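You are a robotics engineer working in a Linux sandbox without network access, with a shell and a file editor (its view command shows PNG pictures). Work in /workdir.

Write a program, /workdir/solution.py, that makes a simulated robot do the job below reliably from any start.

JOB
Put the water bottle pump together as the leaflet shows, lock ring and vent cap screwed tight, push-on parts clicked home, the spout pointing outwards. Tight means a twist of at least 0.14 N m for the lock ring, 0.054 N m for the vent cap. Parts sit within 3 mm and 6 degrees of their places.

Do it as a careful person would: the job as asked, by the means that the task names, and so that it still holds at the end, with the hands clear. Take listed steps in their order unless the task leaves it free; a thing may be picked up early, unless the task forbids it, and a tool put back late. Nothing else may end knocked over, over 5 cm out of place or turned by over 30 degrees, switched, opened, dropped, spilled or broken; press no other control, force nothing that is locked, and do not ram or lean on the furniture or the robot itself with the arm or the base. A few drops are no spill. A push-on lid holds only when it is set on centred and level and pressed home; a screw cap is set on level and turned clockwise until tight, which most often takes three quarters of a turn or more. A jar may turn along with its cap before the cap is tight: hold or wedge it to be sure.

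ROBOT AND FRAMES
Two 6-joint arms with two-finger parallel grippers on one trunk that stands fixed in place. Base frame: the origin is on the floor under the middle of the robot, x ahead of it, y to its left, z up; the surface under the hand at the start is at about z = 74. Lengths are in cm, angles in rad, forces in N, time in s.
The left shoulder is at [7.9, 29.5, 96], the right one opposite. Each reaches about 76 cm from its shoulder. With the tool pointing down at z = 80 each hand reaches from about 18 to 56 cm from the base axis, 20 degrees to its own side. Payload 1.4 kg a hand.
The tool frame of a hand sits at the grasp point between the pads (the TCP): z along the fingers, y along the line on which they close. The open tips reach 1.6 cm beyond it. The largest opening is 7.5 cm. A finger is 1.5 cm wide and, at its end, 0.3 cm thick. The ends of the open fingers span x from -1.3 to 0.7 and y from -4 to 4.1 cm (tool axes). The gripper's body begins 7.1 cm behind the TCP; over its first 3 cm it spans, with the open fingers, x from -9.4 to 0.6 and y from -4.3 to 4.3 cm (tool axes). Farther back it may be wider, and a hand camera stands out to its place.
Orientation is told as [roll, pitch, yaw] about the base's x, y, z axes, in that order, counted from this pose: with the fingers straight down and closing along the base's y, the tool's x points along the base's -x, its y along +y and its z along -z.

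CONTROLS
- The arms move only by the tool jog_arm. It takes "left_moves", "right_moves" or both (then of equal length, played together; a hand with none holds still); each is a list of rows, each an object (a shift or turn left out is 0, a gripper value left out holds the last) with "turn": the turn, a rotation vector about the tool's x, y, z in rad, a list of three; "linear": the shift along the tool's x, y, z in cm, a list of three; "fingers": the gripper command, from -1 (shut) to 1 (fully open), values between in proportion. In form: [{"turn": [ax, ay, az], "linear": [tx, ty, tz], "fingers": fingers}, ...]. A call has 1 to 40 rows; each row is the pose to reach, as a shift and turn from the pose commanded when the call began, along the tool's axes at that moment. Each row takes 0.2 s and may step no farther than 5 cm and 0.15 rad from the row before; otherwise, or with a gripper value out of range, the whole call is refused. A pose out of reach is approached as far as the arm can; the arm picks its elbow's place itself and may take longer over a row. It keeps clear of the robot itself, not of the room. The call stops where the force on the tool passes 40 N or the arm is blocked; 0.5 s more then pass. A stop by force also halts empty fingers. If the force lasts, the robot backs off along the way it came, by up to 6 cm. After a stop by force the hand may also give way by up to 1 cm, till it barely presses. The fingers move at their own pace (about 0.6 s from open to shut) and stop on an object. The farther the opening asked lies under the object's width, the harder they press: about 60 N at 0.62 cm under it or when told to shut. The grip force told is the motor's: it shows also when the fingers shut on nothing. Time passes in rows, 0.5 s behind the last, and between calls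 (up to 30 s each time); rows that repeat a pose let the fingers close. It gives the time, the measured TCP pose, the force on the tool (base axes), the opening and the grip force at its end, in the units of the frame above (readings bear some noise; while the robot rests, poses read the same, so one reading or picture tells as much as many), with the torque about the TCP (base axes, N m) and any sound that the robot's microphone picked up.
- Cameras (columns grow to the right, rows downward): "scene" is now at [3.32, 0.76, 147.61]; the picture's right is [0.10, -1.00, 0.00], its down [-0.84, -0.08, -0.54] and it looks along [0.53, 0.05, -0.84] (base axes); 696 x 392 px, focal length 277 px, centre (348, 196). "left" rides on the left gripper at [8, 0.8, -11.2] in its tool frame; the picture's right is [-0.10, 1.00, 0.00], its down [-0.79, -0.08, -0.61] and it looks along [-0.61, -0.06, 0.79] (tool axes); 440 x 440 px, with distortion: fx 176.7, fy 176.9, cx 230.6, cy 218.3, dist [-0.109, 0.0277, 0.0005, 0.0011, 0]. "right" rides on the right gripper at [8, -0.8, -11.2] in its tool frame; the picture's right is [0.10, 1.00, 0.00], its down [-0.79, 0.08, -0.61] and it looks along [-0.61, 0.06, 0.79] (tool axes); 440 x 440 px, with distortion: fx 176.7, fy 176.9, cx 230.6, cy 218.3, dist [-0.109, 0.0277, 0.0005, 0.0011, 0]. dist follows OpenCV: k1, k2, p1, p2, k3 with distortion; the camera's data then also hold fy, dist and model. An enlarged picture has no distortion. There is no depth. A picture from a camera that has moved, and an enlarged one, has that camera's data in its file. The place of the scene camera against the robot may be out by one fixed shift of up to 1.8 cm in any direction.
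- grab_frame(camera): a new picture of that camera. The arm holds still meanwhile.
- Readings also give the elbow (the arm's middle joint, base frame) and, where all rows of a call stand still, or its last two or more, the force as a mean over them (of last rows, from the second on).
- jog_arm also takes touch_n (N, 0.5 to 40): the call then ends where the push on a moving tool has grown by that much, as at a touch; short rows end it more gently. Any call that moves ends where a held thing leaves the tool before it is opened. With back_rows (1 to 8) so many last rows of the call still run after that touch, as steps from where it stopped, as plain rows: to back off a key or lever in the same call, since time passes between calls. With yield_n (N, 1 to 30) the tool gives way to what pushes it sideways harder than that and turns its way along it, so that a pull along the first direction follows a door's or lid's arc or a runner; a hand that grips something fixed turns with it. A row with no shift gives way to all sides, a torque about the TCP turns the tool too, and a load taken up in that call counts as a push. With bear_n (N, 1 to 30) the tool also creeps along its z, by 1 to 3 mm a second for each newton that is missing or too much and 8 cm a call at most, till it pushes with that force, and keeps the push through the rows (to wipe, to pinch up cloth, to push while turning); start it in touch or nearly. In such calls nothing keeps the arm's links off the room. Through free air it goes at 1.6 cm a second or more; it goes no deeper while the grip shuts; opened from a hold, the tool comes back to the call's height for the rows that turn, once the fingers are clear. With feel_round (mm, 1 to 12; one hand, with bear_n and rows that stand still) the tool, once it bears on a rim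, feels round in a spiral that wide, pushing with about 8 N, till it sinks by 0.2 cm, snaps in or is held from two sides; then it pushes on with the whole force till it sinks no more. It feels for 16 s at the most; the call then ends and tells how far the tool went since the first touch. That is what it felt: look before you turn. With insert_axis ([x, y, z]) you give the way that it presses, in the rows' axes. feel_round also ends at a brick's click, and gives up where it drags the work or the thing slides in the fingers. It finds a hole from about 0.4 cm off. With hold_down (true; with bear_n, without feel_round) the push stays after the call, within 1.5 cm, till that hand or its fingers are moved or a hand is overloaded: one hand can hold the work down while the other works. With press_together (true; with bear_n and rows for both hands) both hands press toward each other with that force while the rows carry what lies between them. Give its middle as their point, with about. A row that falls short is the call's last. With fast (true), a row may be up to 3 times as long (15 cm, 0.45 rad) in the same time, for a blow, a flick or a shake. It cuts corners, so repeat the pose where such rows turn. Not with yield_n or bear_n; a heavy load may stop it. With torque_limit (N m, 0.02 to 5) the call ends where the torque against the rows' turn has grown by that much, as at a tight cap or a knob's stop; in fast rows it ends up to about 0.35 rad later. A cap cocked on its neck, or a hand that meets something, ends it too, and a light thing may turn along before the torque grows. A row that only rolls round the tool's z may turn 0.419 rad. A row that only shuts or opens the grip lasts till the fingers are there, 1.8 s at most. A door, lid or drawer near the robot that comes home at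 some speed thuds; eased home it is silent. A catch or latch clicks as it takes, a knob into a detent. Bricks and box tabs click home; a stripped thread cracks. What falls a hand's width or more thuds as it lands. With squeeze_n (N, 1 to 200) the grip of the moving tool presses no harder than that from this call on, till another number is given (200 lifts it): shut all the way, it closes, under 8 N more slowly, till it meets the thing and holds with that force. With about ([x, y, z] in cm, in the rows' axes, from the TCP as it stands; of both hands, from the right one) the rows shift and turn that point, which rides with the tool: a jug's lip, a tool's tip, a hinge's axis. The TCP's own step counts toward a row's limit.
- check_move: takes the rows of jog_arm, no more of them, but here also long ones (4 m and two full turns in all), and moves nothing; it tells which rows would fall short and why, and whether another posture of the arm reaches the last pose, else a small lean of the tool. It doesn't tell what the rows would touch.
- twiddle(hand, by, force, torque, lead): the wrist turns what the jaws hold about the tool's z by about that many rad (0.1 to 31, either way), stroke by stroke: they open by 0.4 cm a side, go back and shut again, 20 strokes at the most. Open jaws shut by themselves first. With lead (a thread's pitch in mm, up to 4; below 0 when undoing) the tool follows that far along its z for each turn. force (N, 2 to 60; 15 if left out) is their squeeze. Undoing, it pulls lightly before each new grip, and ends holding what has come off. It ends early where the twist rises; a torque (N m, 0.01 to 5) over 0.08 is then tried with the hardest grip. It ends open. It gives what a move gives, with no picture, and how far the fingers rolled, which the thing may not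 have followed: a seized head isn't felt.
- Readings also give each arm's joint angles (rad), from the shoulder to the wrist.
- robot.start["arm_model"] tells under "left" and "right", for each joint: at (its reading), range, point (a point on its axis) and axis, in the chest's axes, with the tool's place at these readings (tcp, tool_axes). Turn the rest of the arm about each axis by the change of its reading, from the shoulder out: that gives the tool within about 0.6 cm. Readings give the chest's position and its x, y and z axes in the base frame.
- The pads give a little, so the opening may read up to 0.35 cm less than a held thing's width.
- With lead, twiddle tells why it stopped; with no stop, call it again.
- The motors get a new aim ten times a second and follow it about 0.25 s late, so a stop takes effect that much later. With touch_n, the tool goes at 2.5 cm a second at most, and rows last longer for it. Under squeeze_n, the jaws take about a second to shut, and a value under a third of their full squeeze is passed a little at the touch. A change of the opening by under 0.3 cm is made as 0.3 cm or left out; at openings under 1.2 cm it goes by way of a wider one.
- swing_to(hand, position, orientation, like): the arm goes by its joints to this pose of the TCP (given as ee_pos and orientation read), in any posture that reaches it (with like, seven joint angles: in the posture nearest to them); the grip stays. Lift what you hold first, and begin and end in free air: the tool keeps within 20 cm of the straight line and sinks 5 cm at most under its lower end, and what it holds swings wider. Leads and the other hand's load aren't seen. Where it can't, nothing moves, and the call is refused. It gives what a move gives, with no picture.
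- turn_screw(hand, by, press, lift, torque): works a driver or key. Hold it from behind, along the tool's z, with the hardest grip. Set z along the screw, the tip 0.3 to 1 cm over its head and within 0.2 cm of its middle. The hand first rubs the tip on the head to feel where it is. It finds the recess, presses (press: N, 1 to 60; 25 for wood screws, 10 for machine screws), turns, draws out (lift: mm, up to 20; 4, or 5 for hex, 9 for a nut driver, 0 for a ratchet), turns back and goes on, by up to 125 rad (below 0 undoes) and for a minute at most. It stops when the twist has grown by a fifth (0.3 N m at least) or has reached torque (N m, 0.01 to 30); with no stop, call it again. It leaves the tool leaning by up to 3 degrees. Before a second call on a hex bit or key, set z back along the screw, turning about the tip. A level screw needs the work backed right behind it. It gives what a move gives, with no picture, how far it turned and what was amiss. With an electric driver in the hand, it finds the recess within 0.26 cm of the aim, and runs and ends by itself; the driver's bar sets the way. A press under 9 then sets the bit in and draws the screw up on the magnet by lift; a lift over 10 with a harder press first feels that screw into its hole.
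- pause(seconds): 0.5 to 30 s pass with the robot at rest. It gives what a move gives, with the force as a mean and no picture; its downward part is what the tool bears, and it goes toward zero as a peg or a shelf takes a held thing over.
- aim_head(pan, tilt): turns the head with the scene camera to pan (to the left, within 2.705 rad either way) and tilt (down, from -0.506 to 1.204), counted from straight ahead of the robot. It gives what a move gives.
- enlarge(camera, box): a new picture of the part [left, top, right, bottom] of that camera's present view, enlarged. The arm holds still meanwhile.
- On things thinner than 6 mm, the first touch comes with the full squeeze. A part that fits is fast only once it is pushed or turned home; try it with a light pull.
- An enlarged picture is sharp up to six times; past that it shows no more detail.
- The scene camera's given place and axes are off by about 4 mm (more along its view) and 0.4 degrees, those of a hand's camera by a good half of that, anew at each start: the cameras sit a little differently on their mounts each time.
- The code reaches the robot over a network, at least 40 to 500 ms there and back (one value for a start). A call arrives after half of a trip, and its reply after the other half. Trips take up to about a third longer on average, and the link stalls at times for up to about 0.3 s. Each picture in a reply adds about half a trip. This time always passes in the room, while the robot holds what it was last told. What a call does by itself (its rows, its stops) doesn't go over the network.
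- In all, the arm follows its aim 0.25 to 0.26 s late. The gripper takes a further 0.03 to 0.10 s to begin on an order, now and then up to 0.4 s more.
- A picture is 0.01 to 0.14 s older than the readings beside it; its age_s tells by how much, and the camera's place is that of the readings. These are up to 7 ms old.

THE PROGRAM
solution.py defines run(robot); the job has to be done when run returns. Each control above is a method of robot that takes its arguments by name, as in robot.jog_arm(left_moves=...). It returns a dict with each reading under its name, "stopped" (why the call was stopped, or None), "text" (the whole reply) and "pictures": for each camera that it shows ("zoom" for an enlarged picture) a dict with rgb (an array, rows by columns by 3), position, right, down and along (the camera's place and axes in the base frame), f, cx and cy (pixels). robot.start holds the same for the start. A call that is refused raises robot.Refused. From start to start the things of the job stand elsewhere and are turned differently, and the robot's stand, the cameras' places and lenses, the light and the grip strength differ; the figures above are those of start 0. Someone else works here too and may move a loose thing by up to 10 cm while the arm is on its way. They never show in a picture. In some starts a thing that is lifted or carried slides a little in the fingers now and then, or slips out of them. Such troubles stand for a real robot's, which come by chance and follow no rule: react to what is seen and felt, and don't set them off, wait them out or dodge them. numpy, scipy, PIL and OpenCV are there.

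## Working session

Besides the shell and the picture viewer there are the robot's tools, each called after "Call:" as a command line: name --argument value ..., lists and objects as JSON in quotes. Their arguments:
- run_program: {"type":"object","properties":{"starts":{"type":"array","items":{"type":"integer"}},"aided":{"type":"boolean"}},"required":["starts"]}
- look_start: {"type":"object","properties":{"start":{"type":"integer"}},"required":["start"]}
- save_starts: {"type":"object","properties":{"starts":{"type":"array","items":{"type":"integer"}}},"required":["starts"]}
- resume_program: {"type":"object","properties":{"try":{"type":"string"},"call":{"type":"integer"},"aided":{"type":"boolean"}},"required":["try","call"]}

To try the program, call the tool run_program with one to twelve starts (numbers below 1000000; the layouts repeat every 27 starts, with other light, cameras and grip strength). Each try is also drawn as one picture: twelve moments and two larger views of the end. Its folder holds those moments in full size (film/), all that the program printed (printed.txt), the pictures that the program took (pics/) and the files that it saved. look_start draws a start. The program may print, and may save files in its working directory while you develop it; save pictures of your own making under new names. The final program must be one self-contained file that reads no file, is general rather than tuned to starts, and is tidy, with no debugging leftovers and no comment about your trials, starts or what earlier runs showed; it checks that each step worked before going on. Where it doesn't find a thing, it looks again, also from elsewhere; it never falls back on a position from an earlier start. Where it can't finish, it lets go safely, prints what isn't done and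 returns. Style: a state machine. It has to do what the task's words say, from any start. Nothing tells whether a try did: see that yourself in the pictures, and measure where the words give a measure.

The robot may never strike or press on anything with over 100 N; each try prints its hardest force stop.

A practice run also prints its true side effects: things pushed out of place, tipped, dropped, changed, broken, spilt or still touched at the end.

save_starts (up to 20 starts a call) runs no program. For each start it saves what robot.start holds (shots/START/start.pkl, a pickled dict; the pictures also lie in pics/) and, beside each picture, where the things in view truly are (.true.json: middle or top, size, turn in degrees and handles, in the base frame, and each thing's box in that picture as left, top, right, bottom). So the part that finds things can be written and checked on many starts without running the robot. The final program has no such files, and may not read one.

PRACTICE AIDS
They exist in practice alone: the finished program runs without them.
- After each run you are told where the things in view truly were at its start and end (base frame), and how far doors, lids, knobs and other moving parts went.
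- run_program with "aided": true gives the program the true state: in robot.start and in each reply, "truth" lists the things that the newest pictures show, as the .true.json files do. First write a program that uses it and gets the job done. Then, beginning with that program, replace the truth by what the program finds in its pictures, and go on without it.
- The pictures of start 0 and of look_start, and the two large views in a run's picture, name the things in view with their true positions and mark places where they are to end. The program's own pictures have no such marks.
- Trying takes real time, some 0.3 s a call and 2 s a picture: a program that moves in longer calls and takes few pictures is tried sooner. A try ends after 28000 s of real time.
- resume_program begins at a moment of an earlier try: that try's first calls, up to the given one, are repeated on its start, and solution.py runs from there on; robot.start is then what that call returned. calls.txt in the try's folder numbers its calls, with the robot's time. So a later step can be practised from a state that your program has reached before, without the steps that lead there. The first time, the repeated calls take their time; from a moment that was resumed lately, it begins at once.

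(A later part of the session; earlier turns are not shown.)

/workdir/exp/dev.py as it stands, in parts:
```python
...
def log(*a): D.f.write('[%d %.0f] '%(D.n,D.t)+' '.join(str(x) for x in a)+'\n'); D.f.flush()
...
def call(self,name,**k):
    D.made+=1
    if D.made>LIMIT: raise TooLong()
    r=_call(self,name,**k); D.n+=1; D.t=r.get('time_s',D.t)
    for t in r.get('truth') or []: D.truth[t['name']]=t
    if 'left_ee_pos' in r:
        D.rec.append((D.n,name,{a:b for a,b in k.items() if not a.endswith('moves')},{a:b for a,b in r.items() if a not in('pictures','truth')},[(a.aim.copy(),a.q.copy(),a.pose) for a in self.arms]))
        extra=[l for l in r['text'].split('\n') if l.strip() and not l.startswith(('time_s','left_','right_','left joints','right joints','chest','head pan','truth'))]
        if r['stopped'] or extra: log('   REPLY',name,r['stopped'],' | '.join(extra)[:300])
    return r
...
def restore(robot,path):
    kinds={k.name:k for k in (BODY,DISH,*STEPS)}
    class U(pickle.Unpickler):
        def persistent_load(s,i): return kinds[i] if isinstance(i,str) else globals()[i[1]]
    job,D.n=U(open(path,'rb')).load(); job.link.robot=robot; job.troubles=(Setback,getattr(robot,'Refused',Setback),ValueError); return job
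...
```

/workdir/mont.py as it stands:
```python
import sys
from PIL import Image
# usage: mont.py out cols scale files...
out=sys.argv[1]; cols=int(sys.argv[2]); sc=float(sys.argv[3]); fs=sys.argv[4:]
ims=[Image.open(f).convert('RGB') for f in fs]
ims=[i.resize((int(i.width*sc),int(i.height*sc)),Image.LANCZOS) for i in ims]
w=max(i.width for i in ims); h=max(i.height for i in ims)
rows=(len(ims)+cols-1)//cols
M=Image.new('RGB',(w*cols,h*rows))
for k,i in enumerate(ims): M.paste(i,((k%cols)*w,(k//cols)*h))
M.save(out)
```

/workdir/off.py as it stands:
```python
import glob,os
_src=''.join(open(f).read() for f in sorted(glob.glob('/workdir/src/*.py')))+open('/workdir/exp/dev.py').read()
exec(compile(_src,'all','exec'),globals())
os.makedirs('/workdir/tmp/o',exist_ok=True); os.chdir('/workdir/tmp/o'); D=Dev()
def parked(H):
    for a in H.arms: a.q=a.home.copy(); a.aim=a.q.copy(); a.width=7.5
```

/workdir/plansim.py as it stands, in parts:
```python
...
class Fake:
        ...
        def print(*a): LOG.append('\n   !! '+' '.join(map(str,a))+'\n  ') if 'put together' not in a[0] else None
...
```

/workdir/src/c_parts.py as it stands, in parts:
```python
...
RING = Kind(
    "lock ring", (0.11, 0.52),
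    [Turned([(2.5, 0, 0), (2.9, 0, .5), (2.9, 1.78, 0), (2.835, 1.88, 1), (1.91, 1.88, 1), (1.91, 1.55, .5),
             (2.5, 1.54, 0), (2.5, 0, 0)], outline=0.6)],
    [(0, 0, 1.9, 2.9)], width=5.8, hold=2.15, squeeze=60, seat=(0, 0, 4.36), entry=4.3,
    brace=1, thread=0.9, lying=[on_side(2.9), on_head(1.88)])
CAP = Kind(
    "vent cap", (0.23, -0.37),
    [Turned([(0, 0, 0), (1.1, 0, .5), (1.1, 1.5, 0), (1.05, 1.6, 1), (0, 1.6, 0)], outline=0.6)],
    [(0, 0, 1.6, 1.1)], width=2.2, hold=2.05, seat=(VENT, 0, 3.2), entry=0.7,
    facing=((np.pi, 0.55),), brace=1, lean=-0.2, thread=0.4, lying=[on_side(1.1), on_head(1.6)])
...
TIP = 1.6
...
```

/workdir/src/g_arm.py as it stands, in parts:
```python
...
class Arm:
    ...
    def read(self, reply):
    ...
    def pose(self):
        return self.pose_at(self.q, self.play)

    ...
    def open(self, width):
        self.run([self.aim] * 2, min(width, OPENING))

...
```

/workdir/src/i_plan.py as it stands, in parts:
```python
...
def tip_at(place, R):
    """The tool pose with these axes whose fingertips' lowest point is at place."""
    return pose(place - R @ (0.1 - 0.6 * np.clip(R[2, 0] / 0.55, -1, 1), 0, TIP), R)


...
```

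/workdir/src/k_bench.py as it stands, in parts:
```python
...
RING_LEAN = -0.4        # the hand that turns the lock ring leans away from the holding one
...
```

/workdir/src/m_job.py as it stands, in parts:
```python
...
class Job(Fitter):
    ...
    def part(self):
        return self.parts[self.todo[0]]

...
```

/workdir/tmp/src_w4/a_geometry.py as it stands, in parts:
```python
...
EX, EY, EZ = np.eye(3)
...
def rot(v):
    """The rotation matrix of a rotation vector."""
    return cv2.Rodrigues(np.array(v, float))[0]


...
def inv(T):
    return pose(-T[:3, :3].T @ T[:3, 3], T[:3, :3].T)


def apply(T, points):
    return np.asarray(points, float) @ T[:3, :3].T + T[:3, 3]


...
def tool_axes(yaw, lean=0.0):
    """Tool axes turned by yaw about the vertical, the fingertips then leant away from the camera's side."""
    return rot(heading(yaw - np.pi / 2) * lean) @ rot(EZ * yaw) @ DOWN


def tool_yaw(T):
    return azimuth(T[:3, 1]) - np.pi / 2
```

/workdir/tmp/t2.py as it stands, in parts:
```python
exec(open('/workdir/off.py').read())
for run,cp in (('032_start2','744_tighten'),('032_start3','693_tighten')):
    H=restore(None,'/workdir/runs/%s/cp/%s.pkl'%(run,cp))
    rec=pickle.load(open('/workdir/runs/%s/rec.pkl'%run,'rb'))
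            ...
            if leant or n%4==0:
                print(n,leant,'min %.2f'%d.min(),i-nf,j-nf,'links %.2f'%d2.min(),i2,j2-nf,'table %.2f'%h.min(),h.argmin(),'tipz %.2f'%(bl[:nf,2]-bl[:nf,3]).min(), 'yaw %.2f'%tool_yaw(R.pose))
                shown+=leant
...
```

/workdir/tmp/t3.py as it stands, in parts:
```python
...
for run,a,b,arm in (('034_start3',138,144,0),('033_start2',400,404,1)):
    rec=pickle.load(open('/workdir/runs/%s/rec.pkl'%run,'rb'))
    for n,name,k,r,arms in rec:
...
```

Call:
run_program --starts '[0,1,2,3,4,5,6,7]'

```text
start 0: the program ran to its end; ended at 865 s after 610 calls; force stops 4, the hardest at 45 N; side effects: pump ring is still touched; picture: runs/035_start0/film.png
truly, at the start (base frame, cm): pump body middle [49.0, 1.4, 76.9], turned -98.0 degrees; seal ring middle [57.8, -2.6, 74.4], turned -31.0 degrees; valve ball middle [46.4, 17.2, 75.2], turned -120.0 degrees; bellows middle [34.6, 19.7, 77.6], turned 105.0 degrees; valve cage middle [47.1, 29.6, 75.3], turned 165.0 degrees; lock ring middle [50.5, -13.4, 74.9], turned 114.0 degrees; vent cap middle [42.8, -12.9, 74.8], turned 132.0 degrees; riser pipe middle [41.4, -2.6, 74.8], turned 158.0 degrees; spout middle [34.4, 1.0, 74.8], turned 129.0 degrees; press top middle [51.0, -25.9, 75.0], turned -49.0 degrees; new lamp disc middle [37.0, -50.0, 74.9], turned -90.0 degrees; small dish middle [46.4, 17.2, 74.5], turned -120.0 degrees; frosted lens middle [47.0, -47.0, 74.8], turned -90.0 degrees; spot lamp base middle [44.0, -65.0, 76.9], turned -90.0 degrees; reflector middle [55.0, -53.0, 75.2], turned -90.0 degrees; burnt lamp disc middle [33.0, -75.0, 74.9], turned -90.0 degrees
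truly, at the end (base frame, cm): pump body middle [37.9, -22.2, 76.9], turned 82.0 degrees; valve ball middle [37.9, -22.3, 79.8], turned 9.0 degrees; bellows middle [37.9, -22.3, 82.4], turned 113.0 degrees; valve cage middle [37.9, -22.3, 80.1], turned 143.0 degrees; lock ring middle [37.9, -22.3, 79.3], turned 71.0 degrees; vent cap middle [42.8, -12.9, 74.8], turned 132.0 degrees; riser pipe middle [41.4, -2.6, 74.8], turned 158.0 degrees; spout middle [34.4, 1.0, 74.8], turned 129.0 degrees; press top middle [51.0, -25.9, 75.0], turned -49.0 degrees; frosted lens middle [47.0, -47.0, 74.8], turned -90.0 degrees; reflector middle [55.0, -53.0, 75.2], turned -90.0 degrees; small dish middle [46.4, 17.2, 74.5], turned -120.0 degrees; leaflet middle [72.5, 0.3, 87.3], turned -88.0 degrees
fit: the pump body is not where it was
recover: the right arm stopped: stopped in row 2 (right hand): the force on the tool passed its limit at 40 N (the readings are from after the stop); the commanded pose is now the measured one
recover: the right arm stopped: stopped in row 2 (right hand): the force on the tool passed its limit at 44 N (the readings are from after the stop); the commanded pose is now the measured one
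recover: the right arm stopped: stopped in row 2 (right hand): the force on the tool passed its limit at 45 N (the readings are from after the stop); the commanded pose is now the measured one
EXC py", line 2305, in work
    state = state() if self.visits <= PATIENCE else self.give_up()
            ~~~~~^^
  File "solution.py", line 2539, in g
    if D.troubles.count(D.troubles[-1])>TROUBLES: raise TooLong()
                                                  ^^^^^^^^^^^^^^^
<run_path>.TooLong

start 1: the program ran to its end; ended at 2358 s after 1320 calls; force stops 0; side effects: pump spout is still touched; picture: runs/035_start1/film.png
truly, at the start (base frame, cm): pump body middle [45.3, -16.1, 76.9], turned 131.0 degrees; seal ring middle [64.8, 40.1, 74.4], turned 133.0 degrees; valve ball middle [43.4, 19.9, 75.2], turned -92.0 degrees; bellows middle [41.9, 27.5, 77.6], turned -28.0 degrees; valve cage middle [36.7, 13.2, 75.3], turned -28.0 degrees; lock ring middle [60.0, 15.1, 74.9], turned 115.0 degrees; vent cap middle [57.4, -8.0, 74.8], turned 135.0 degrees; riser pipe middle [40.8, -4.0, 74.8], turned -178.0 degrees; spout middle [44.9, 7.3, 74.8], turned -85.0 degrees; press top middle [51.9, 3.5, 75.0], turned 115.0 degrees; new lamp disc middle [42.0, -45.0, 74.9], turned -90.0 degrees; small dish middle [43.4, 19.9, 74.5], turned -92.0 degrees; frosted lens middle [52.0, -42.0, 74.8], turned -90.0 degrees
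truly, at the end (base frame, cm): pump body middle [41.7, -18.3, 76.9], turned -69.0 degrees; seal ring middle [41.7, -18.2, 78.4], turned -71.0 degrees; valve ball middle [41.7, -18.2, 79.8], turned 8.0 degrees; bellows middle [41.6, -18.2, 82.4], turned -153.0 degrees; valve cage middle [41.7, -18.2, 80.1], turned -160.0 degrees; vent cap middle [39.9, -13.7, 78.0], turned -114.0 degrees; riser pipe middle [43.5, -22.8, 80.4], turned 178.0 degrees; spout middle [26.3, -14.3, 87.9], turned -46.0 degrees; press top middle [52.9, 2.3, 75.0], turned 106.0 degrees; small dish middle [43.4, 19.9, 74.5], turned -92.0 degrees
fetch: the riser pipe can't be handed over as it is held
fetch: the riser pipe is not where it was
fetch: the riser pipe is not where it was
fetch: the riser pipe is not where it was
fetch: the spout is not where it was
fetch: the spout is not where it was
fetch: no way to bring the spout
fetch: the spout is not where it was
EXC py", line 2305, in work
    state = state() if self.visits <= PATIENCE else self.give_up()
            ~~~~~^^
  File "solution.py", line 2539, in g
    if D.troubles.count(D.troubles[-1])>TROUBLES: raise TooLong()
                                                  ^^^^^^^^^^^^^^^
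<run_path>.TooLong

start 2: the program ran to its end; ended at 234 s after 193 calls; force stops 0; side effects: pump dish is still touched; picture: runs/035_start2/film.png
truly, at the start (base frame, cm): pump body middle [59.3, -0.4, 76.9], turned 102.0 degrees; seal ring middle [55.3, 11.7, 74.4], turned -98.0 degrees; valve ball middle [54.3, 23.1, 75.2], turned -122.0 degrees; bellows middle [46.8, 14.8, 77.6], turned 107.0 degrees; valve cage middle [51.2, 32.0, 75.3], turned -119.0 degrees; lock ring middle [63.9, 14.5, 74.9], turned 25.0 degrees; vent cap middle [49.9, -2.4, 74.8], turned -100.0 degrees; riser pipe middle [58.4, -19.9, 74.8], turned -77.0 degrees; spout middle [36.7, 16.2, 74.8], turned -124.0 degrees; press top middle [40.3, -17.3, 75.0], turned 116.0 degrees; new lamp disc middle [42.0, -45.0, 74.9], turned -90.0 degrees; small dish middle [54.3, 23.1, 74.5], turned -122.0 degrees; frosted lens middle [52.0, -42.0, 74.8], turned -90.0 degrees; spot lamp base middle [49.0, -60.0, 76.9], turned -90.0 degrees; burnt lamp disc middle [38.0, -70.0, 74.9], turned -90.0 degrees; reflector middle [60.0, -48.0, 75.2], turned -90.0 degrees
truly, at the end (base frame, cm): pump body middle [38.9, -5.7, 76.9], turned 116.0 degrees; seal ring middle [38.8, -5.9, 78.4], turned -114.0 degrees; valve ball middle [29.6, 38.3, 101.9], turned 50.0 degrees; bellows middle [46.8, 14.8, 77.6], turned 107.0 degrees; valve cage middle [51.2, 32.0, 75.3], turned -119.0 degrees; lock ring middle [63.9, 14.5, 74.9], turned 25.0 degrees; vent cap middle [49.9, -2.4, 74.8], turned -100.0 degrees; riser pipe middle [58.4, -19.9, 74.8], turned -77.0 degrees; spout middle [36.7, 16.2, 74.8], turned -124.0 degrees; press top middle [40.3, -17.3, 75.0], turned 116.0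 degrees; small dish middle [31.1, 39.0, 101.7], turned -154.0 degrees; new lamp disc middle [42.0, -45.0, 74.9], turned -90.0 degrees; frosted lens middle [52.0, -42.0, 74.8], turned -90.0 degrees; spot lamp base middle [48.9, -59.9, 76.9], turned -89.0 degrees; reflector middle [60.0, -48.0, 75.2], turned -90.0 degrees; burnt lamp disc middle [38.0, -70.0, 74.9], turned -90.0 degrees
fetch: the valve ball is not where it was
fetch: no way to bring the valve ball
fetch: the dish is not where it was
fetch: no way to bring the valve ball
EXC py", line 2305, in work
    state = state() if self.visits <= PATIENCE else self.give_up()
            ~~~~~^^
  File "solution.py", line 2539, in g
    if D.troubles.count(D.troubles[-1])>TROUBLES: raise TooLong()
                                                  ^^^^^^^^^^^^^^^
<run_path>.TooLong

start 3: the program ran to its end; ended at 1227 s after 859 calls; force stops 0; side effects: pump vent is still touched; picture: runs/035_start3/film.png
truly, at the start (base frame, cm): pump body middle [57.2, -11.5, 76.9], turned -100.0 degrees; seal ring middle [57.4, 22.6, 74.4], turned -174.0 degrees; valve ball middle [52.2, 9.3, 75.2], turned -110.0 degrees; bellows middle [47.0, -2.7, 77.6], turned -46.0 degrees; valve cage middle [41.3, 25.8, 75.3], turned -157.0 degrees; lock ring middle [39.9, 15.4, 74.9], turned 31.0 degrees; vent cap middle [50.7, -22.8, 74.8], turned 163.0 degrees; riser pipe middle [60.3, -22.4, 74.8], turned -171.0 degrees; spout middle [37.9, -19.3, 74.8], turned 53.0 degrees; press top middle [65.5, 7.8, 75.0], turned 9.0 degrees; small dish middle [52.2, 9.3, 74.5], turned -110.0 degrees
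truly, at the end (base frame, cm): pump body middle [39.8, -8.1, 76.9], turned 117.0 degrees; valve ball middle [39.9, -8.3, 79.8], turned -108.0 degrees; bellows middle [39.9, -8.3, 82.4], turned -25.0 degrees; valve cage middle [39.9, -8.3, 80.1], turned -114.0 degrees; lock ring middle [39.9, -8.3, 79.3], turned -28.0 degrees; vent cap middle [42.4, -0.8, 84.4], turned -173.0 degrees; riser pipe middle [60.3, -22.4, 74.8], turned -171.0 degrees; spout middle [37.9, -19.3, 74.8], turned 53.0 degrees; press top middle [65.5, 7.8, 75.0], turned 9.0 degrees; small dish middle [52.3, 9.2, 74.5], turned -110.0 degrees; leaflet middle [81.6, -6.3, 87.3], turned -91.0 degrees
fetch: the seal ring is not where it was
mend: the vent cap is not where it was
mend: the vent cap is not where it was
mend: the vent cap is not where it was
mend: the vent cap is not where it was
EXC py", line 2305, in work
    state = state() if self.visits <= PATIENCE else self.give_up()
            ~~~~~^^
  File "solution.py", line 2539, in g
    if D.troubles.count(D.troubles[-1])>TROUBLES: raise TooLong()
                                                  ^^^^^^^^^^^^^^^
<run_path>.TooLong

start 4: the program ran to its end; ended at 1910 s after 1102 calls; force stops 1, the hardest at 40 N; side effects: none; picture: runs/035_start4/film.png
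truly, at the start (base frame, cm): pump body middle [49.0, 1.0, 76.9], turned -107.0 degrees; seal ring middle [38.4, 16.1, 74.4], turned 26.0 degrees; valve ball middle [48.7, 23.0, 75.2], turned -87.0 degrees; bellows middle [46.3, 34.7, 77.6], turned 109.0 degrees; valve cage middle [56.4, 14.1, 75.3], turned 126.0 degrees; lock ring middle [60.9, 23.2, 74.9], turned -9.0 degrees; vent cap middle [50.7, -24.2, 74.8], turned 116.0 degrees; riser pipe middle [37.4, 4.4, 74.8], turned -163.0 degrees; spout middle [42.4, -14.5, 74.8], turned 122.0 degrees; press top middle [45.8, 14.3, 75.0], turned -167.0 degrees; small dish middle [48.7, 23.0, 74.5], turned -87.0 degrees
truly, at the end (base frame, cm): pump body middle [37.6, -1.8, 76.9], turned -41.0 degrees; seal ring middle [37.6, -1.7, 78.4], turned -140.0 degrees; valve ball middle [37.5, -1.7, 79.8], turned 176.0 degrees; bellows middle [37.5, -1.7, 82.4], turned -71.0 degrees; valve cage middle [37.5, -1.7, 80.1], turned -52.0 degrees; lock ring middle [37.5, -1.7, 79.3], turned 90.0 degrees; vent cap middle [33.9, 1.4, 78.0], turned -29.0 degrees; riser pipe middle [41.2, -5.0, 80.4], turned -177.0 degrees; spout middle [44.4, -39.1, 75.4], turned 175.0 degrees; press top middle [45.8, 14.3, 75.0], turned -167.0 degrees; small dish middle [48.6, 23.0, 74.5], turned -87.0 degrees; frosted lens middle [52.0, -42.0, 74.8], turned -90.0 degrees; leaflet middle [80.9, 5.0, 87.3], turned -90.0 degrees
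fit: the right arm stopped: stopped in row 9 (right hand): the arm was blocked (hand on something outside); the commanded pose is now the measured one
fit: the left arm stopped: stopped in row 2 (left hand): the force on the tool passed its limit at 40 N (the readings are from after the stop) (hand on the other arm); the commanded pose is now the measured one
recover: it found no way there; nothing moved
fetch: the pump body is not where it was
EXC py", line 2305, in work
    state = state() if self.visits <= PATIENCE else self.give_up()
            ~~~~~^^
  File "solution.py", line 2539, in g
    if D.troubles.count(D.troubles[-1])>TROUBLES: raise TooLong()
                                                  ^^^^^^^^^^^^^^^
<run_path>.TooLong

start 5: the program ran to its end; ended at 964 s after 630 calls; force stops 4, the hardest at 43 N; side effects: pump ring is still touched; picture: runs/035_start5/film.png
truly, at the start (base frame, cm): pump body middle [42.0, -12.4, 76.9], turned 174.0 degrees; seal ring middle [52.2, 26.1, 74.4], turned -65.0 degrees; bellows middle [48.0, 18.1, 77.6], turned 103.0 degrees; valve cage middle [33.7, 12.6, 75.3], turned 100.0 degrees; lock ring middle [68.5, 31.0, 74.9], turned -38.0 degrees; vent cap middle [55.8, 16.8, 74.8], turned 77.0 degrees; riser pipe middle [46.7, 0.1, 74.8], turned -112.0 degrees; spout middle [39.6, 5.5, 74.8], turned 74.0 degrees; press top middle [53.4, -11.1, 75.0], turned -1.0 degrees; small dish middle [57.1, 7.7, 74.5], turned -114.0 degrees; new lamp disc middle [42.0, -45.0, 74.9], turned -90.0 degrees; frosted lens middle [52.0, -42.0, 74.8], turned -90.0 degrees
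truly, at the end (base frame, cm): pump body middle [41.3, -14.6, 76.9], turned 111.0 degrees; bellows middle [41.4, -14.8, 82.4], turned 74.0 degrees; valve cage middle [41.4, -14.8, 80.1], turned 79.0 degrees; lock ring middle [41.4, -14.8, 79.3], turned -159.0 degrees; vent cap middle [55.8, 16.8, 74.8], turned 77.0 degrees; riser pipe middle [46.7, 0.1, 74.8], turned -112.0 degrees; spout middle [39.6, 5.5, 74.8], turned 74.0 degrees; press top middle [53.4, -11.1, 75.0], turned -1.0 degrees; small dish middle [57.1, 7.7, 74.5], turned -114.0 degrees; frosted lens middle [52.0, -42.0, 74.8], turned -90.0 degrees; reflector middle [60.0, -48.0, 75.2], turned -90.0 degrees; leaflet middle [80.2, -5.1, 87.3], turned -86.0 degrees
tighten: the left arm stopped: stopped in row 1 (left hand): the force on the tool passed its limit at 40 N (the readings are from after the stop); the commanded pose is now the measured one
fit: the pump body is not where it was
recover: the right arm stopped: stopped in row 2 (right hand): the force on the tool passed its limit at 40 N (the readings are from after the stop); the commanded pose is now the measured one
recover: the right arm stopped: stopped in row 2 (right hand): the force on the tool passed its limit at 43 N (the readings are from after the stop); the commanded pose is now the measured one
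EXC py", line 2305, in work
    state = state() if self.visits <= PATIENCE else self.give_up()
            ~~~~~^^
  File "solution.py", line 2539, in g
    if D.troubles.count(D.troubles[-1])>TROUBLES: raise TooLong()
                                                  ^^^^^^^^^^^^^^^
<run_path>.TooLong

start 6: the program ran to its end; ended at 3023 s after 1528 calls; force stops 0; side effects: none; picture: runs/035_start6/film.png
truly, at the start (base frame, cm): pump body middle [52.9, -11.8, 76.9], turned -3.0 degrees; seal ring middle [65.4, 22.5, 74.4], turned -108.0 degrees; valve ball middle [54.1, 13.1, 75.2], turned -92.0 degrees; bellows middle [62.6, -7.6, 77.6], turned 6.0 degrees; valve cage middle [53.4, 36.3, 75.3], turned 79.0 degrees; lock ring middle [61.7, -0.3, 74.9], turned -101.0 degrees; vent cap middle [36.6, 15.1, 74.8], turned 117.0 degrees; riser pipe middle [64.8, 12.6, 74.8], turned -88.0 degrees; spout middle [39.8, -22.7, 74.8], turned -146.0 degrees; press top middle [39.8, -0.4, 75.0], turned 161.0 degrees; new lamp disc middle [42.0, -50.0, 74.9], turned -90.0 degrees; small dish middle [54.1, 13.1, 74.5], turned -92.0 degrees; frosted lens middle [52.0, -47.0, 74.8], turned -90.0 degrees; spot lamp base middle [49.0, -65.0, 76.9], turned -90.0 degrees; burnt lamp disc middle [38.0, -75.0, 74.9], turned -90.0 degrees; reflector middle [60.0, -53.0, 75.2], turned -90.0 degrees
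truly, at the end (base frame, cm): pump body middle [42.3, -11.2, 76.9], turned -67.0 degrees; seal ring middle [42.2, -11.2, 78.4], turned -144.0 degrees; valve ball middle [42.2, -11.1, 79.8], turned -154.0 degrees; bellows middle [42.2, -11.2, 82.4], turned 164.0 degrees; valve cage middle [42.2, -11.1, 80.1], turned 176.0 degrees; lock ring middle [42.2, -11.1, 79.3], turned 153.0 degrees; vent cap middle [40.3, -6.7, 78.0], turned -26.0 degrees; riser pipe middle [40.0, 12.7, 74.8], turned -113.0 degrees; spout middle [39.8, -22.7, 74.8], turned -146.0 degrees; press top middle [39.8, -0.4, 75.0], turned 161.0 degrees; new lamp disc middle [42.0, -50.0, 74.9], turned -90.0 degrees; frosted lens middle [52.0, -47.0, 74.8], turned -90.0 degrees; spot lamp base middle [49.0, -65.0, 76.9], turned -90.0 degrees; reflector middle [60.0, -53.0, 75.2], turned -90.0 degrees
fit: the lock ring catches on the bellows
Not done: riser pipe, spout, press top

start 7: the program ran to its end; ended at 1173 s after 720 calls; force stops 1, the hardest at 44 N; side effects: pump ring is still touched; picture: runs/035_start7/film.png
truly, at the start (base frame, cm): pump body middle [39.2, 2.4, 76.9], turned -96.0 degrees; seal ring middle [57.6, 17.1, 74.4], turned 57.0 degrees; valve ball middle [53.7, 9.0, 75.2], turned -117.0 degrees; bellows middle [48.4, -12.7, 77.6], turned 12.0 degrees; valve cage middle [65.1, 4.8, 75.3], turned 35.0 degrees; lock ring middle [59.7, -0.4, 74.9], turned -48.0 degrees; vent cap middle [52.8, -22.3, 74.8], turned -82.0 degrees; riser pipe middle [35.4, -29.3, 74.8], turned -114.0 degrees; spout middle [25.4, -12.2, 74.8], turned -43.0 degrees; press top middle [36.0, -11.4, 75.0], turned 50.0 degrees; reflector middle [15.6, -48.1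, 75.2], turned -135.0 degrees; frosted lens middle [14.1, -38.2, 74.8], turned -135.0 degrees; leaflet middle [21.8, -71.3, 87.3], turned -135.0 degrees; spot lamp base middle [-0.7, -48.8, 76.9], turned -135.0 degrees; louvre middle [-1.4, -66.5, 74.8], turned -135.0 degrees; back door middle [32.9, 85.4, 101.9], turned to 91.0 degrees (shut 0.0, open 92.0)
truly, at the end (base frame, cm): pump body middle [41.6, 7.4, 76.9], turned -50.0 degrees; bellows middle [41.5, 7.4, 82.4], turned -37.0 degrees; lock ring middle [41.5, 7.5, 79.5], turned -96.0 degrees; vent cap middle [52.8, -22.3, 74.8], turned -82.0 degrees; riser pipe middle [35.4, -29.3, 74.8], turned -114.0 degrees; spout middle [25.4, -12.2, 74.8], turned -43.0 degrees; press top middle [36.0, -11.4, 75.0], turned 50.0 degrees; small dish middle [53.7, 9.1, 74.5], turned -117.0 degrees; leaflet middle [21.8, -71.3, 87.3], turned -135.0 degrees; leaflet middle [68.7, -25.6, 87.3], turned -135.0 degrees; spot lamp base middle [-0.7, -48.8, 76.9], turned -135.0 degrees
truly, parts that move: back door turns from 0 (shut) to 92 (open) degrees: 91 at the start, 91 to 91 on the way, 91 at the end
fit: the pump body is not where it was
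recover: the left arm stopped: stopped in row 2 (left hand): the arm was blocked; the commanded pose is now the measured one
recover: the left arm stopped: stopped in row 2 (left hand): the arm was blocked; the commanded pose is now the measured one
recover: the left arm stopped: stopped in row 2 (left hand): the force on the tool passed its limit at 44 N (the readings are from after the stop); the commanded pose is now the measured one
EXC py", line 2305, in work
    state = state() if self.visits <= PATIENCE else self.give_up()
            ~~~~~^^
  File "solution.py", line 2539, in g
    if D.troubles.count(D.troubles[-1])>TROUBLES: raise TooLong()
                                                  ^^^^^^^^^^^^^^^
<run_path>.TooLong
```

```bash
cd /workdir; cat > cl.sh <<'E'
#!/bin/bash
# usage: cl.sh RUN [from] [to] : compact log
awk -v a=${2:-0} -v b=${3:-99999} '{n=substr($1,2)+0} /Traceback/{exit} n>=a&&n<=b' runs/$1/log.txt | grep -vE "${DROP:-  fit#|let_go|  hover|STATE (survey|fetch)|station|  descend}" | sed -E 's/^\[([0-9]+) [0-9]+\] +/\1 /; s/ real [0-9]+//; s/the readings are from after the stop//; s/the commanded pose is now the measured one//' | cut -c1-${W:-150} | awk '/ stroke /{printf "%s ",$NF; s=1; next}{if(s)print ""; s=0; print}'
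E
chmod +x cl.sh; for k in 0 5 7; do echo "== $k"; ./cl.sh 035_start$k | awk '/STATE fit lock ring/{p=1} p' | head -60; done
```

```text
== 0
341 STATE fit lock ring
342 hook right 
342 land right 
363 leave right
364 STATE check lock ring
369 inspect right lock ring -> True
369 off seat 0.02 0.96 0.009 clicked False
369 STATE tighten lock ring
370 hold left lock ring
0.18@0.0 0.13@0.0 0.28@0.7 0.28@1.4 0.25@2.1 0.27@2.8 0.24@3.4 0.26@4.1 0.29@4.8 0.25@5.5 0.20@6.2 0.25@6.9 0.28@7.6 0.20@8.3 0.21@9.0 0.19@9.7 0.16@10.4 0.23@11.0 0.27@11.7 0.30@12.4 0.12@13.1 0.21@13.8 0.20@14.5 0.28@15.2 0.22@15.9 0.14@16.6 0.15@17.3 0.27@18.0 0.52@18.6 0.78@19.2 
505 STATE check lock ring
510 inspect right lock ring -> True
510 off seat 0.02 0.31 0.026 clicked False
510 STATE mend lock ring
514 take lock ring right 0.00
525 STATE fit lock ring
526 hook right 
526 land right 
527 TROUBLE Lost('the pump body is not where it was') look < land < hook < set_on < fit
527 STATE recover lock ring
538 search pump body   -> False
538 put_away right
538 put_down right 
549 REPLY jog_arm stopped in row 2 (right hand): the force on the tool passed its limit at 40 N ();  stops so far: 1, the hardest at 40 N | stopped in
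549 TROUBLE Setback('the right arm stopped: stopped in row 2 (right hand): the force on the tool passed its limit at 40 N (); ') run < descend < desc_
549 STATE recover lock ring
555 search pump body   -> False
555 put_away right
555 put_down right 
556 REPLY swing_to None stops so far: 1, the hardest at 40 N
557 REPLY jog_arm None stops so far: 1, the hardest at 40 N
559 REPLY jog_arm None stops so far: 1, the hardest at 40 N
560 REPLY jog_arm None stops so far: 1, the hardest at 40 N
561 REPLY jog_arm None stops so far: 1, the hardest at 40 N
562 REPLY jog_arm None stops so far: 1, the hardest at 40 N
563 REPLY jog_arm None stops so far: 1, the hardest at 40 N
564 REPLY jog_arm None stops so far: 1, the hardest at 40 N
565 REPLY jog_arm None stops so far: 1, the hardest at 40 N
566 REPLY jog_arm None stops so far: 1, the hardest at 40 N
567 REPLY jog_arm None stops so far: 1, the hardest at 40 N
568 REPLY jog_arm stopped in row 2 (right hand): the force on the tool passed its limit at 44 N ();  stops so far: 2, the hardest at 44 N | stopped in
568 TROUBLE Setback('the right arm stopped: stopped in row 2 (right hand): the force on the tool passed its limit at 44 N (); ') run < descend < desc_
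568 STATE recover lock ring
569 REPLY jog_arm None stops so far: 2, the hardest at 44 N
575 search pump body   -> False
575 put_away right
575 put_down right 
576 REPLY swing_to None stops so far: 2, the hardest at 44 N
577 REPLY jog_arm None stops so far: 2, the hardest at 44 N
579 REPLY jog_arm None stops so far: 2, the hardest at 44 N
580 REPLY jog_arm None stops so far: 2, the hardest at 44 N
581 REPLY jog_arm None stops so far: 2, the hardest at 44 N
582 REPLY jog_arm None stops so far: 2, the hardest at 44 N
583 REPLY jog_arm None stops so far: 2, the hardest at 44 N
584 REPLY jog_arm None stops so far: 2, the hardest at 44 N
585 REPLY jog_arm None stops so far: 2, the hardest at 44 N
586 REPLY jog_arm None stops so far: 2, the hardest at 44 N
587 REPLY jog_arm None stops so far: 2, the hardest at 44 N
588 REPLY jog_arm stopped in row 2 (right hand): the force on the tool passed its limit at 45 N ();  stops so far: 3, the hardest at 45 N | stopped in
588 TROUBLE Setback('the right arm stopped: stopped in row 2 (right hand): the force on the tool passed its limit at 45 N (); ') run < descend < desc_
== 5
362 STATE fit lock ring
363 hook right 
363 land right 
388 leave right
389 STATE check lock ring
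394 inspect right lock ring -> True
394 off seat 0.03 0.94 0.015 clicked False
394 STATE tighten lock ring
395 hold left lock ring
403 REPLY jog_arm stopped in row 1 (left hand): the force on the tool passed its limit at 40 N ();  stops so far: 1, the hardest at 40 N | stopped in 
403 TROUBLE Setback('the left arm stopped: stopped in row 1 (left hand): the force on the tool passed its limit at 40 N (); ') run < shut < hold < scr
403 STATE recover lock ring
404 REPLY jog_arm None stops so far: 1, the hardest at 40 N
405 REPLY jog_arm None stops so far: 1, the hardest at 40 N
406 REPLY jog_arm None stops so far: 1, the hardest at 40 N
407 REPLY swing_to None stops so far: 1, the hardest at 40 N
408 REPLY jog_arm None stops so far: 1, the hardest at 40 N
413 STATE check lock ring
414 REPLY jog_arm None stops so far: 1, the hardest at 40 N
416 inspect right lock ring -> True
416 off seat 0.04 0.95 0.014 clicked False
416 STATE tighten lock ring
417 REPLY jog_arm None stops so far: 1, the hardest at 40 N
417 hold left lock ring
418 REPLY jog_arm None stops so far: 1, the hardest at 40 N
420 REPLY jog_arm None stops so far: 1, the hardest at 40 N
421 REPLY jog_arm None stops so far: 1, the hardest at 40 N
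423 REPLY jog_arm None stops so far: 1, the hardest at 40 N
424 REPLY jog_arm None stops so far: 1, the hardest at 40 N
425 REPLY jog_arm None stops so far: 1, the hardest at 40 N
426 REPLY jog_arm None stops so far: 1, the hardest at 40 N
427 REPLY jog_arm None stops so far: 1, the hardest at 40 N
429 REPLY jog_arm None stops so far: 1, the hardest at 40 N
430 REPLY jog_arm None stops so far: 1, the hardest at 40 N
431 REPLY jog_arm None stops so far: 1, the hardest at 40 N
432 REPLY jog_arm None stops so far: 1, the hardest at 40 N
433 REPLY jog_arm None stops so far: 1, the hardest at 40 N
434 REPLY jog_arm None stops so far: 1, the hardest at 40 N
436 REPLY jog_arm None stops so far: 1, the hardest at 40 N
437 REPLY jog_arm None stops so far: 1, the hardest at 40 N
438 REPLY jog_arm None stops so far: 1, the hardest at 40 N
439 REPLY jog_arm None stops so far: 1, the hardest at 40 N
440 REPLY jog_arm None stops so far: 1, the hardest at 40 N
441 REPLY jog_arm None stops so far: 1, the hardest at 40 N
442 REPLY jog_arm None stops so far: 1, the hardest at 40 N
443 REPLY jog_arm None stops so far: 1, the hardest at 40 N
444 REPLY jog_arm None stops so far: 1, the hardest at 40 N
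445 REPLY jog_arm None stops so far: 1, the hardest at 40 N
446 REPLY jog_arm None stops so far: 1, the hardest at 40 N
0.57@0.0 
447 REPLY jog_arm None stops so far: 1, the hardest at 40 N
448 REPLY jog_arm None stops so far: 1, the hardest at 40 N
449 REPLY jog_arm None stops so far: 1, the hardest at 40 N
0.56@0.0 
450 REPLY jog_arm None stops so far: 1, the hardest at 40 N
451 REPLY jog_arm None stops so far: 1, the hardest at 40 N
452 REPLY jog_arm None stops so far: 1, the hardest at 40 N
453 REPLY jog_arm None stops so far: 1, the hardest at 40 N
0.72@0.9 
454 REPLY jog_arm None stops so far: 1, the hardest at 40 N
== 7
398 STATE fit lock ring
399 hook left 
399 land left 
441 leave left
442 STATE check lock ring
447 inspect left lock ring -> True
447 off seat 0.03 0.98 0.009 clicked False
447 STATE tighten lock ring
448 hold right lock ring
0.14@0.0 0.13@0.0 0.31@0.8 0.28@1.6 0.21@2.4 0.22@3.1 0.28@3.9 0.26@4.7 0.27@5.5 0.24@6.3 0.29@7.0 0.33@7.8 0.22@8.6 0.24@9.4 0.22@10.1 0.26@10.9 0.25@11.7 0.26@12.5 0.26@13.3 0.29@14.0 0.18@14.8 0.22@15.6 0.19@16.4 0.27@17.2 0.23@18.0 0.20@18.7 0.28@19.5 0.27@20.3 0.19@21.1 0.25@21.9 0.19@22.7 0.21@23.4 0.22@24.2 0.20@25.0 0.24@25.8 
607 STATE check lock ring
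612 inspect left lock ring -> True
612 off seat 0.04 0.39 0.011 clicked False
612 STATE mend lock ring
616 take lock ring left 0.00
631 STATE fit lock ring
632 hook left 
632 land left 
633 TROUBLE Lost('the pump body is not where it was') look < land < hook < set_on < fit
633 STATE recover lock ring
642 search pump body   -> False
642 put_away left
642 put_down left 
654 REPLY jog_arm stopped in row 2 (left hand): the arm was blocked;  stops so far: 1 | stopped in row 2 (left hand): the arm was blocked; the command
654 TROUBLE Setback('the left arm stopped: stopped in row 2 (left hand): the arm was blocked; ') run < descend < desc_ < put_down < put_away < recover
654 STATE recover lock ring
664 search pump body   -> False
664 put_away left
664 put_down left 
665 REPLY swing_to None stops so far: 1
666 REPLY jog_arm None stops so far: 1
668 REPLY jog_arm None stops so far: 1
669 REPLY jog_arm None stops so far: 1
670 REPLY jog_arm None stops so far: 1
671 REPLY jog_arm None stops so far: 1
672 REPLY jog_arm None stops so far: 1
673 REPLY jog_arm None stops so far: 1
674 REPLY jog_arm None stops so far: 1
675 REPLY jog_arm None stops so far: 1
676 REPLY jog_arm None stops so far: 1
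677 REPLY jog_arm stopped in row 2 (left hand): the arm was blocked;  stops so far: 2 | stopped in row 2 (left hand): the arm was blocked; the command
677 TROUBLE Setback('the left arm stopped: stopped in row 2 (left hand): the arm was blocked; ') run < descend < desc_ < put_down < put_away < recover
677 STATE recover lock ring
685 search pump body   -> False
685 put_away left
685 put_down left 
686 REPLY swing_to None stops so far: 2
687 REPLY jog_arm None stops so far: 2
689 REPLY jog_arm None stops so far: 2
690 REPLY jog_arm None stops so far: 2
691 REPLY jog_arm None stops so far: 2
692 REPLY jog_arm None stops so far: 2
693 REPLY jog_arm None stops so far: 2
694 REPLY jog_arm None stops so far: 2
695 REPLY jog_arm None stops so far: 2
696 REPLY jog_arm None stops so far: 2
697 REPLY jog_arm None stops so far: 2
698 REPLY jog_arm stopped in row 2 (left hand): the force on the tool passed its limit at 44 N ();  stops so far: 3, the hardest at 44 N | stopped in 
698 TROUBLE Setback('the left arm stopped: stopped in row 2 (left hand): the force on the tool passed its limit at 44 N (); ') run < descend < desc_ <
698 STATE recover lock ring
```

```bash
cd /workdir && sed -i 's/^awk -v a/grep -v "None stops so far: [0-9]*\\(, the hardest at [0-9]* N\\)\\?$" runs\/$1\/log.txt | awk -v a/; s/n<=b'"'"' runs\/$1\/log.txt/n<=b'"'"'/' cl.sh && cat cl.sh | tail -1 | cut -c1-200; sed -i "s/'chest','head pan','truth'))\]/'chest','head pan','truth','stops so far'))]/" exp/dev.py; ./cl.sh 035_start5 446 540 | head -20; DROP='xxx' ./cl.sh 035_start0 500 510; DROP='xxx' ./cl.sh 035_start7 605 612; python mont.py tmp/m.png 4 1 $(for i in $(grep -E '^\[(50[6-9]|510) ' runs/035_start0/log.txt | grep -o 'fit#[0-9]*' | cut -c5-); do printf "runs/035_start0/ov/%03d.jpg " $i; done) $(for i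 in $(grep -E '^\[(60[8-9]|61[0-2]) ' runs/035_start7/log.txt | grep -o 'fit#[0-9]*' | cut -c5-); do printf "runs/035_start7/ov/%03d.jpg " $i; done)
```

```text
grep -v "None stops so far: [0-9]*\(, the hardest at [0-9]* N\)\?$" runs/$1/log.txt | awk -v a=${2:-0} -v b=${3:-99999} '{n=substr($1,2)+0} /Traceback/{exit} n>=a&&n<=b' | grep -vE "${DROP:-  fit#|let
0.57@0.0 0.56@0.0 0.72@0.9 0.75@1.8 0.77@2.7 0.76@3.6 0.84@4.5 0.74@5.4 0.78@6.3 0.77@7.2 0.79@8.0 0.68@8.9 0.73@9.8 0.74@10.7 0.79@11.6 0.68@12.5 0.80@13.4 0.69@14.3 0.78@15.2 0.67@16.1 0.75@17.0 0.75@17.9 0.86@18.8 1.10@19.6 0.52@18.6 0.78@19.2 
505 STATE check lock ring
506 fit#188 r pump body 0.28 183 [-0.07 -0.29 -0.03] [-0.3  0.2  0.5]
507 fit#189 r lock ring 0.52 109 [-0.37 -0.25  0.53] [ 0.8 -6.  -0.1]
509 fit#190 r pump body 0.76 300 [-0.4   0.06  0.09] [ 0.4  0.3 -0.8]
510 fit#191 r lock ring 0.86 165 [ 0.13  0.24 -0.23] [-1.2  4.2 -0.3]
510 inspect right lock ring -> True
510 off seat 0.02 0.31 0.026 clicked False
510 STATE mend lock ring
510 let_go
0.24@25.8 
607 STATE check lock ring
608 fit#202 l pump body 0.60 280 [0.12 0.34 0.12] [ 0.5  0.3 -1.2]
609 fit#203 l lock ring 0.85 154 [0.01 0.01 0.38] [-0.1  0.3  0. ]
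611 fit#204 l pump body 0.65 310 [0.23 0.09 0.12] [ 0.3 -0.4 -0. ]
612 fit#205 l lock ring 0.94 207 [-0.04  0.    0.15] [-0.4 -0.1  0. ]
612 inspect left lock ring -> True
612 off seat 0.04 0.39 0.011 clicked False
612 STATE mend lock ring
612 let_go
```

View /workdir/tmp/m.png

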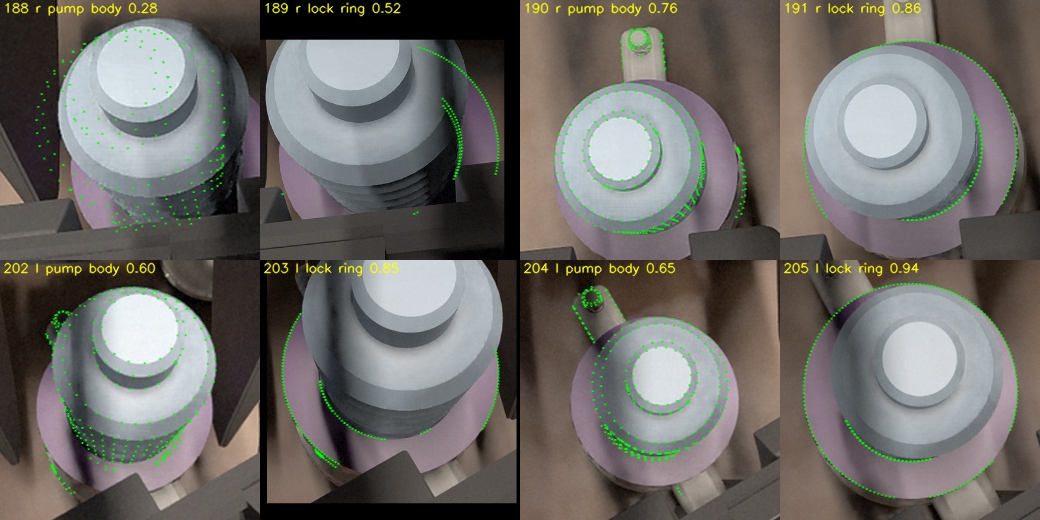

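```bash
cd /workdir && ls runs/035_start7/cp | grep tight; ls runs/035_start0/cp | grep tight; cat > tmp/t5.py <<'E'
import sys
exec(open('/workdir/off.py').read())
run,cp,a,b=sys.argv[1],sys.argv[2],int(sys.argv[3]),int(sys.argv[4])
H=restore(None,'/workdir/runs/%s/cp/%s.pkl'%(run,cp))
rec=pickle.load(open('/workdir/runs/%s/rec.pkl'%run,'rb'))
w=H.arms.index(H.worker); c=H.part.pose[:3,3]+(H.part.kind.hold-TIP)*EZ; lean=RING_LEAN if H.part.kind is RING else CAP.lean
for n,name,k,r,arms in rec:
    if a<=n<=b:
        aim,q,T=arms[w]; side=H.worker.side
        want=tip_at(c,tool_axes(tool_yaw(T),lean)); d=apply(T@inv(want),c)-c
        yaw=tool_yaw(T); R=rot(yaw*EZ)
        print(n,'yaw %.2f'%yaw,'off(tool frame x,y,z)',R.T@d,'w %.2f'%r[side+'_width'],'lag',((aim-q)*1000).round().astype(int),'helper',arms[1-w][2][:3,3],'%.3f'%tool_yaw(arms[1-w][2]))
E
python tmp/t5.py 035_start7 447_tighten 476 487; python tmp/t5.py 035_start7 447_tighten 596 607;  echo; python tmp/t5.py 035_start0 369_tighten 490 505
```

```text
447_tighten.pkl
369_tighten.pkl
476 yaw 1.45 off(tool frame x,y,z) [-0.13  0.52 -0.19] w 7.49 lag [  2 -31  11 -35  23  44] helper [39.89  2.97 75.58] 1.130
477 yaw 1.49 off(tool frame x,y,z) [-0.16 -0.03 -0.25] w 5.69 lag [  1 -28   4  -7  15   8] helper [39.89  2.97 75.58] 1.132
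478 yaw 0.70 off(tool frame x,y,z) [-0.01 -0.01 -0.32] w 5.69 lag [  5  39 -14   9  42 -31] helper [39.87  2.99 75.58] 1.121
479 yaw 0.69 off(tool frame x,y,z) [ 0.01 -0.12 -0.42] w 7.31 lag [-2  1  1  7 -6  3] helper [39.87  2.99 75.57] 1.125
480 yaw 1.47 off(tool frame x,y,z) [-0.32  0.09 -0.39] w 7.31 lag [  0 -37  16 -22  21  24] helper [39.87  2.99 75.58] 1.125
481 yaw 1.48 off(tool frame x,y,z) [-0.24 -0.09 -0.46] w 5.80 lag [  0 -36  13 -11  16  13] helper [39.88  2.99 75.58] 1.128
482 yaw 0.70 off(tool frame x,y,z) [-0.08 -0.03 -0.57] w 5.80 lag [  4  39 -20  16  45 -28] helper [39.88  2.98 75.57] 1.124
483 yaw 0.69 off(tool frame x,y,z) [-0.13  0.47 -0.89] w 7.27 lag [  1  -2  -7  -3 -11   6] helper [39.88  2.98 75.57] 1.124
484 yaw 1.45 off(tool frame x,y,z) [-0.35  0.53 -0.5 ] w 7.27 lag [ -2 -37  14 -33  21  41] helper [39.87  2.99 75.57] 1.124
485 yaw 1.48 off(tool frame x,y,z) [-0.23 -0.1  -0.53] w 5.76 lag [  0 -33   6  -3  14  13] helper [39.88  2.99 75.57] 1.126
486 yaw 0.69 off(tool frame x,y,z) [-0.15 -0.04 -0.61] w 5.76 lag [  3  33 -11   9  47 -21] helper [39.87  2.99 75.57] 1.120
487 yaw 0.68 off(tool frame x,y,z) [-0.02  0.21 -0.9 ] w 7.27 lag [  0  -4   3  -2 -12   4] helper [39.87  2.99 75.57] 1.120
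596 yaw 1.45 off(tool frame x,y,z) [-0.22  0.42 -1.21] w 7.34 lag [  1 -34  15 -33  21  46] helper [39.82  3.27 75.49] 1.119
597 yaw 1.48 off(tool frame x,y,z) [-0.29 -0.24 -1.26] w 5.76 lag [ -1 -32   9  -1  11  13] helper [39.82  3.27 75.49] 1.122
598 yaw 0.69 off(tool frame x,y,z) [-0.09  0.06 -1.36] w 5.72 lag [  4  35 -11   5  43 -22] helper [39.83  3.26 75.49] 1.118
599 yaw 0.69 off(tool frame x,y,z) [-0.02  0.25 -1.64] w 7.34 lag [ 0 -2 -1  1 -9 -1] helper [39.83  3.26 75.49] 1.118
600 yaw 1.45 off(tool frame x,y,z) [-0.39  0.36 -1.41] w 7.34 lag [ -5 -37  15 -26  10  37] helper [39.83  3.27 75.5 ] 1.128
601 yaw 1.48 off(tool frame x,y,z) [-0.41 -0.21 -1.19] w 5.72 lag [ -3 -31  13  -5  10  13] helper [39.83  3.27 75.5 ] 1.130
602 yaw 0.69 off(tool frame x,y,z) [-0.3   0.08 -1.33] w 5.72 lag [  2  32  -7  -1  48 -20] helper [39.84  3.27 75.49] 1.118
603 yaw 0.68 off(tool frame x,y,z) [-0.04  0.38 -1.68] w 7.34 lag [  1  -1  -3   2 -17   2] helper [39.84  3.26 75.49] 1.120
604 yaw 1.45 off(tool frame x,y,z) [-0.33  0.44 -1.28] w 7.34 lag [ -1 -36  16 -32  21  40] helper [39.83  3.28 75.49] 1.119
605 yaw 1.48 off(tool frame x,y,z) [-0.31 -0.21 -1.31] w 5.80 lag [ -1 -34  10  -3  11  12] helper [39.83  3.27 75.49] 1.121
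606 yaw 0.70 off(tool frame x,y,z) [-0.03  0.08 -1.39] w 5.80 lag [  6  43 -27  20  46 -24] helper [39.84  3.28 75.49] 1.120
607 yaw 0.69 off(tool frame x,y,z) [ 0.03  0.24 -1.61] w 7.31 lag [ 1 -4  5 -3 -8  2] helper [39.84  3.28 75.49] 1.120

490 yaw -1.19 off(tool frame x,y,z) [ 0.07 -0.11 -0.9 ] w 7.31 lag [  5  27 -24  35  24 -37] helper [ 37.78 -16.77  75.28] -1.628
491 yaw -1.18 off(tool frame x,y,z) [ 0.04 -0.22 -0.9 ] w 5.74 lag [  4  24 -19  27  19 -20] helper [ 37.77 -16.77  75.28] -1.629
492 yaw -1.87 off(tool frame x,y,z) [ 0.28 -0.16 -0.91] w 5.74 lag [  5 -12  16  -7  48  15] helper [ 37.78 -16.77  75.28] -1.629
493 yaw -1.87 off(tool frame x,y,z) [ 0.56 -0.21 -1.17] w 7.31 lag [ 1  0 -4  0 -9  0] helper [ 37.77 -16.77  75.28] -1.628
494 yaw -1.19 off(tool frame x,y,z) [ 0.13 -0.03 -0.91] w 7.31 lag [  5  23 -16  29  23 -33] helper [ 37.78 -16.77  75.28] -1.628
495 yaw -1.17 off(tool frame x,y,z) [ 0.05 -0.23 -0.87] w 5.77 lag [  4  24 -16  22  21 -16] helper [ 37.79 -16.76  75.28] -1.629
496 yaw -1.86 off(tool frame x,y,z) [ 0.32 -0.19 -0.92] w 5.77 lag [  5 -12  22 -17  42  27] helper [ 37.78 -16.77  75.28] -1.628
497 yaw -1.87 off(tool frame x,y,z) [ 0.6  -0.22 -1.23] w 7.24 lag [  0  -1  -5   1 -10 -11] helper [ 37.8  -16.76  75.28] -1.627
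498 yaw -1.19 off(tool frame x,y,z) [ 0.11 -0.35 -0.87] w 7.24 lag [  8  29 -25  26  23 -24] helper [ 37.8  -16.76  75.28] -1.627
499 yaw -1.18 off(tool frame x,y,z) [ 0.11 -0.21 -0.91] w 5.74 lag [  5  23 -15  22  21 -17] helper [ 37.78 -16.78  75.28] -1.628
500 yaw -1.83 off(tool frame x,y,z) [ 0.24 -0.32 -1.  ] w 5.77 lag [  1 -13  25 -19  37  52] helper [ 37.78 -16.8   75.3 ] -1.643
501 yaw -1.86 off(tool frame x,y,z) [ 0.57 -0.38 -1.32] w 7.24 lag [  1   1 -11   6  -6 -22] helper [ 37.78 -16.79  75.29] -1.633
502 yaw -1.20 off(tool frame x,y,z) [ 0.11 -0.12 -1.02] w 7.24 lag [  7  25 -23  34  25 -36] helper [ 37.79 -16.78  75.29] -1.632
503 yaw -1.18 off(tool frame x,y,z) [ 0.04 -0.26 -0.98] w 5.71 lag [  5  23 -18  25  23 -17] helper [ 37.78 -16.78  75.29] -1.631
504 yaw -1.78 off(tool frame x,y,z) [-0.78 -0.49 -0.96] w 5.71 lag [-13 -18  19   6  61  78] helper [ 37.66 -16.9   75.32] -1.658
505 yaw -1.81 off(tool frame x,y,z) [-0.38 -0.41 -1.25] w 7.31 lag [ -1  -3  -1   1  -8 -17] helper [ 37.66 -16.87  75.3 ] -1.635
```

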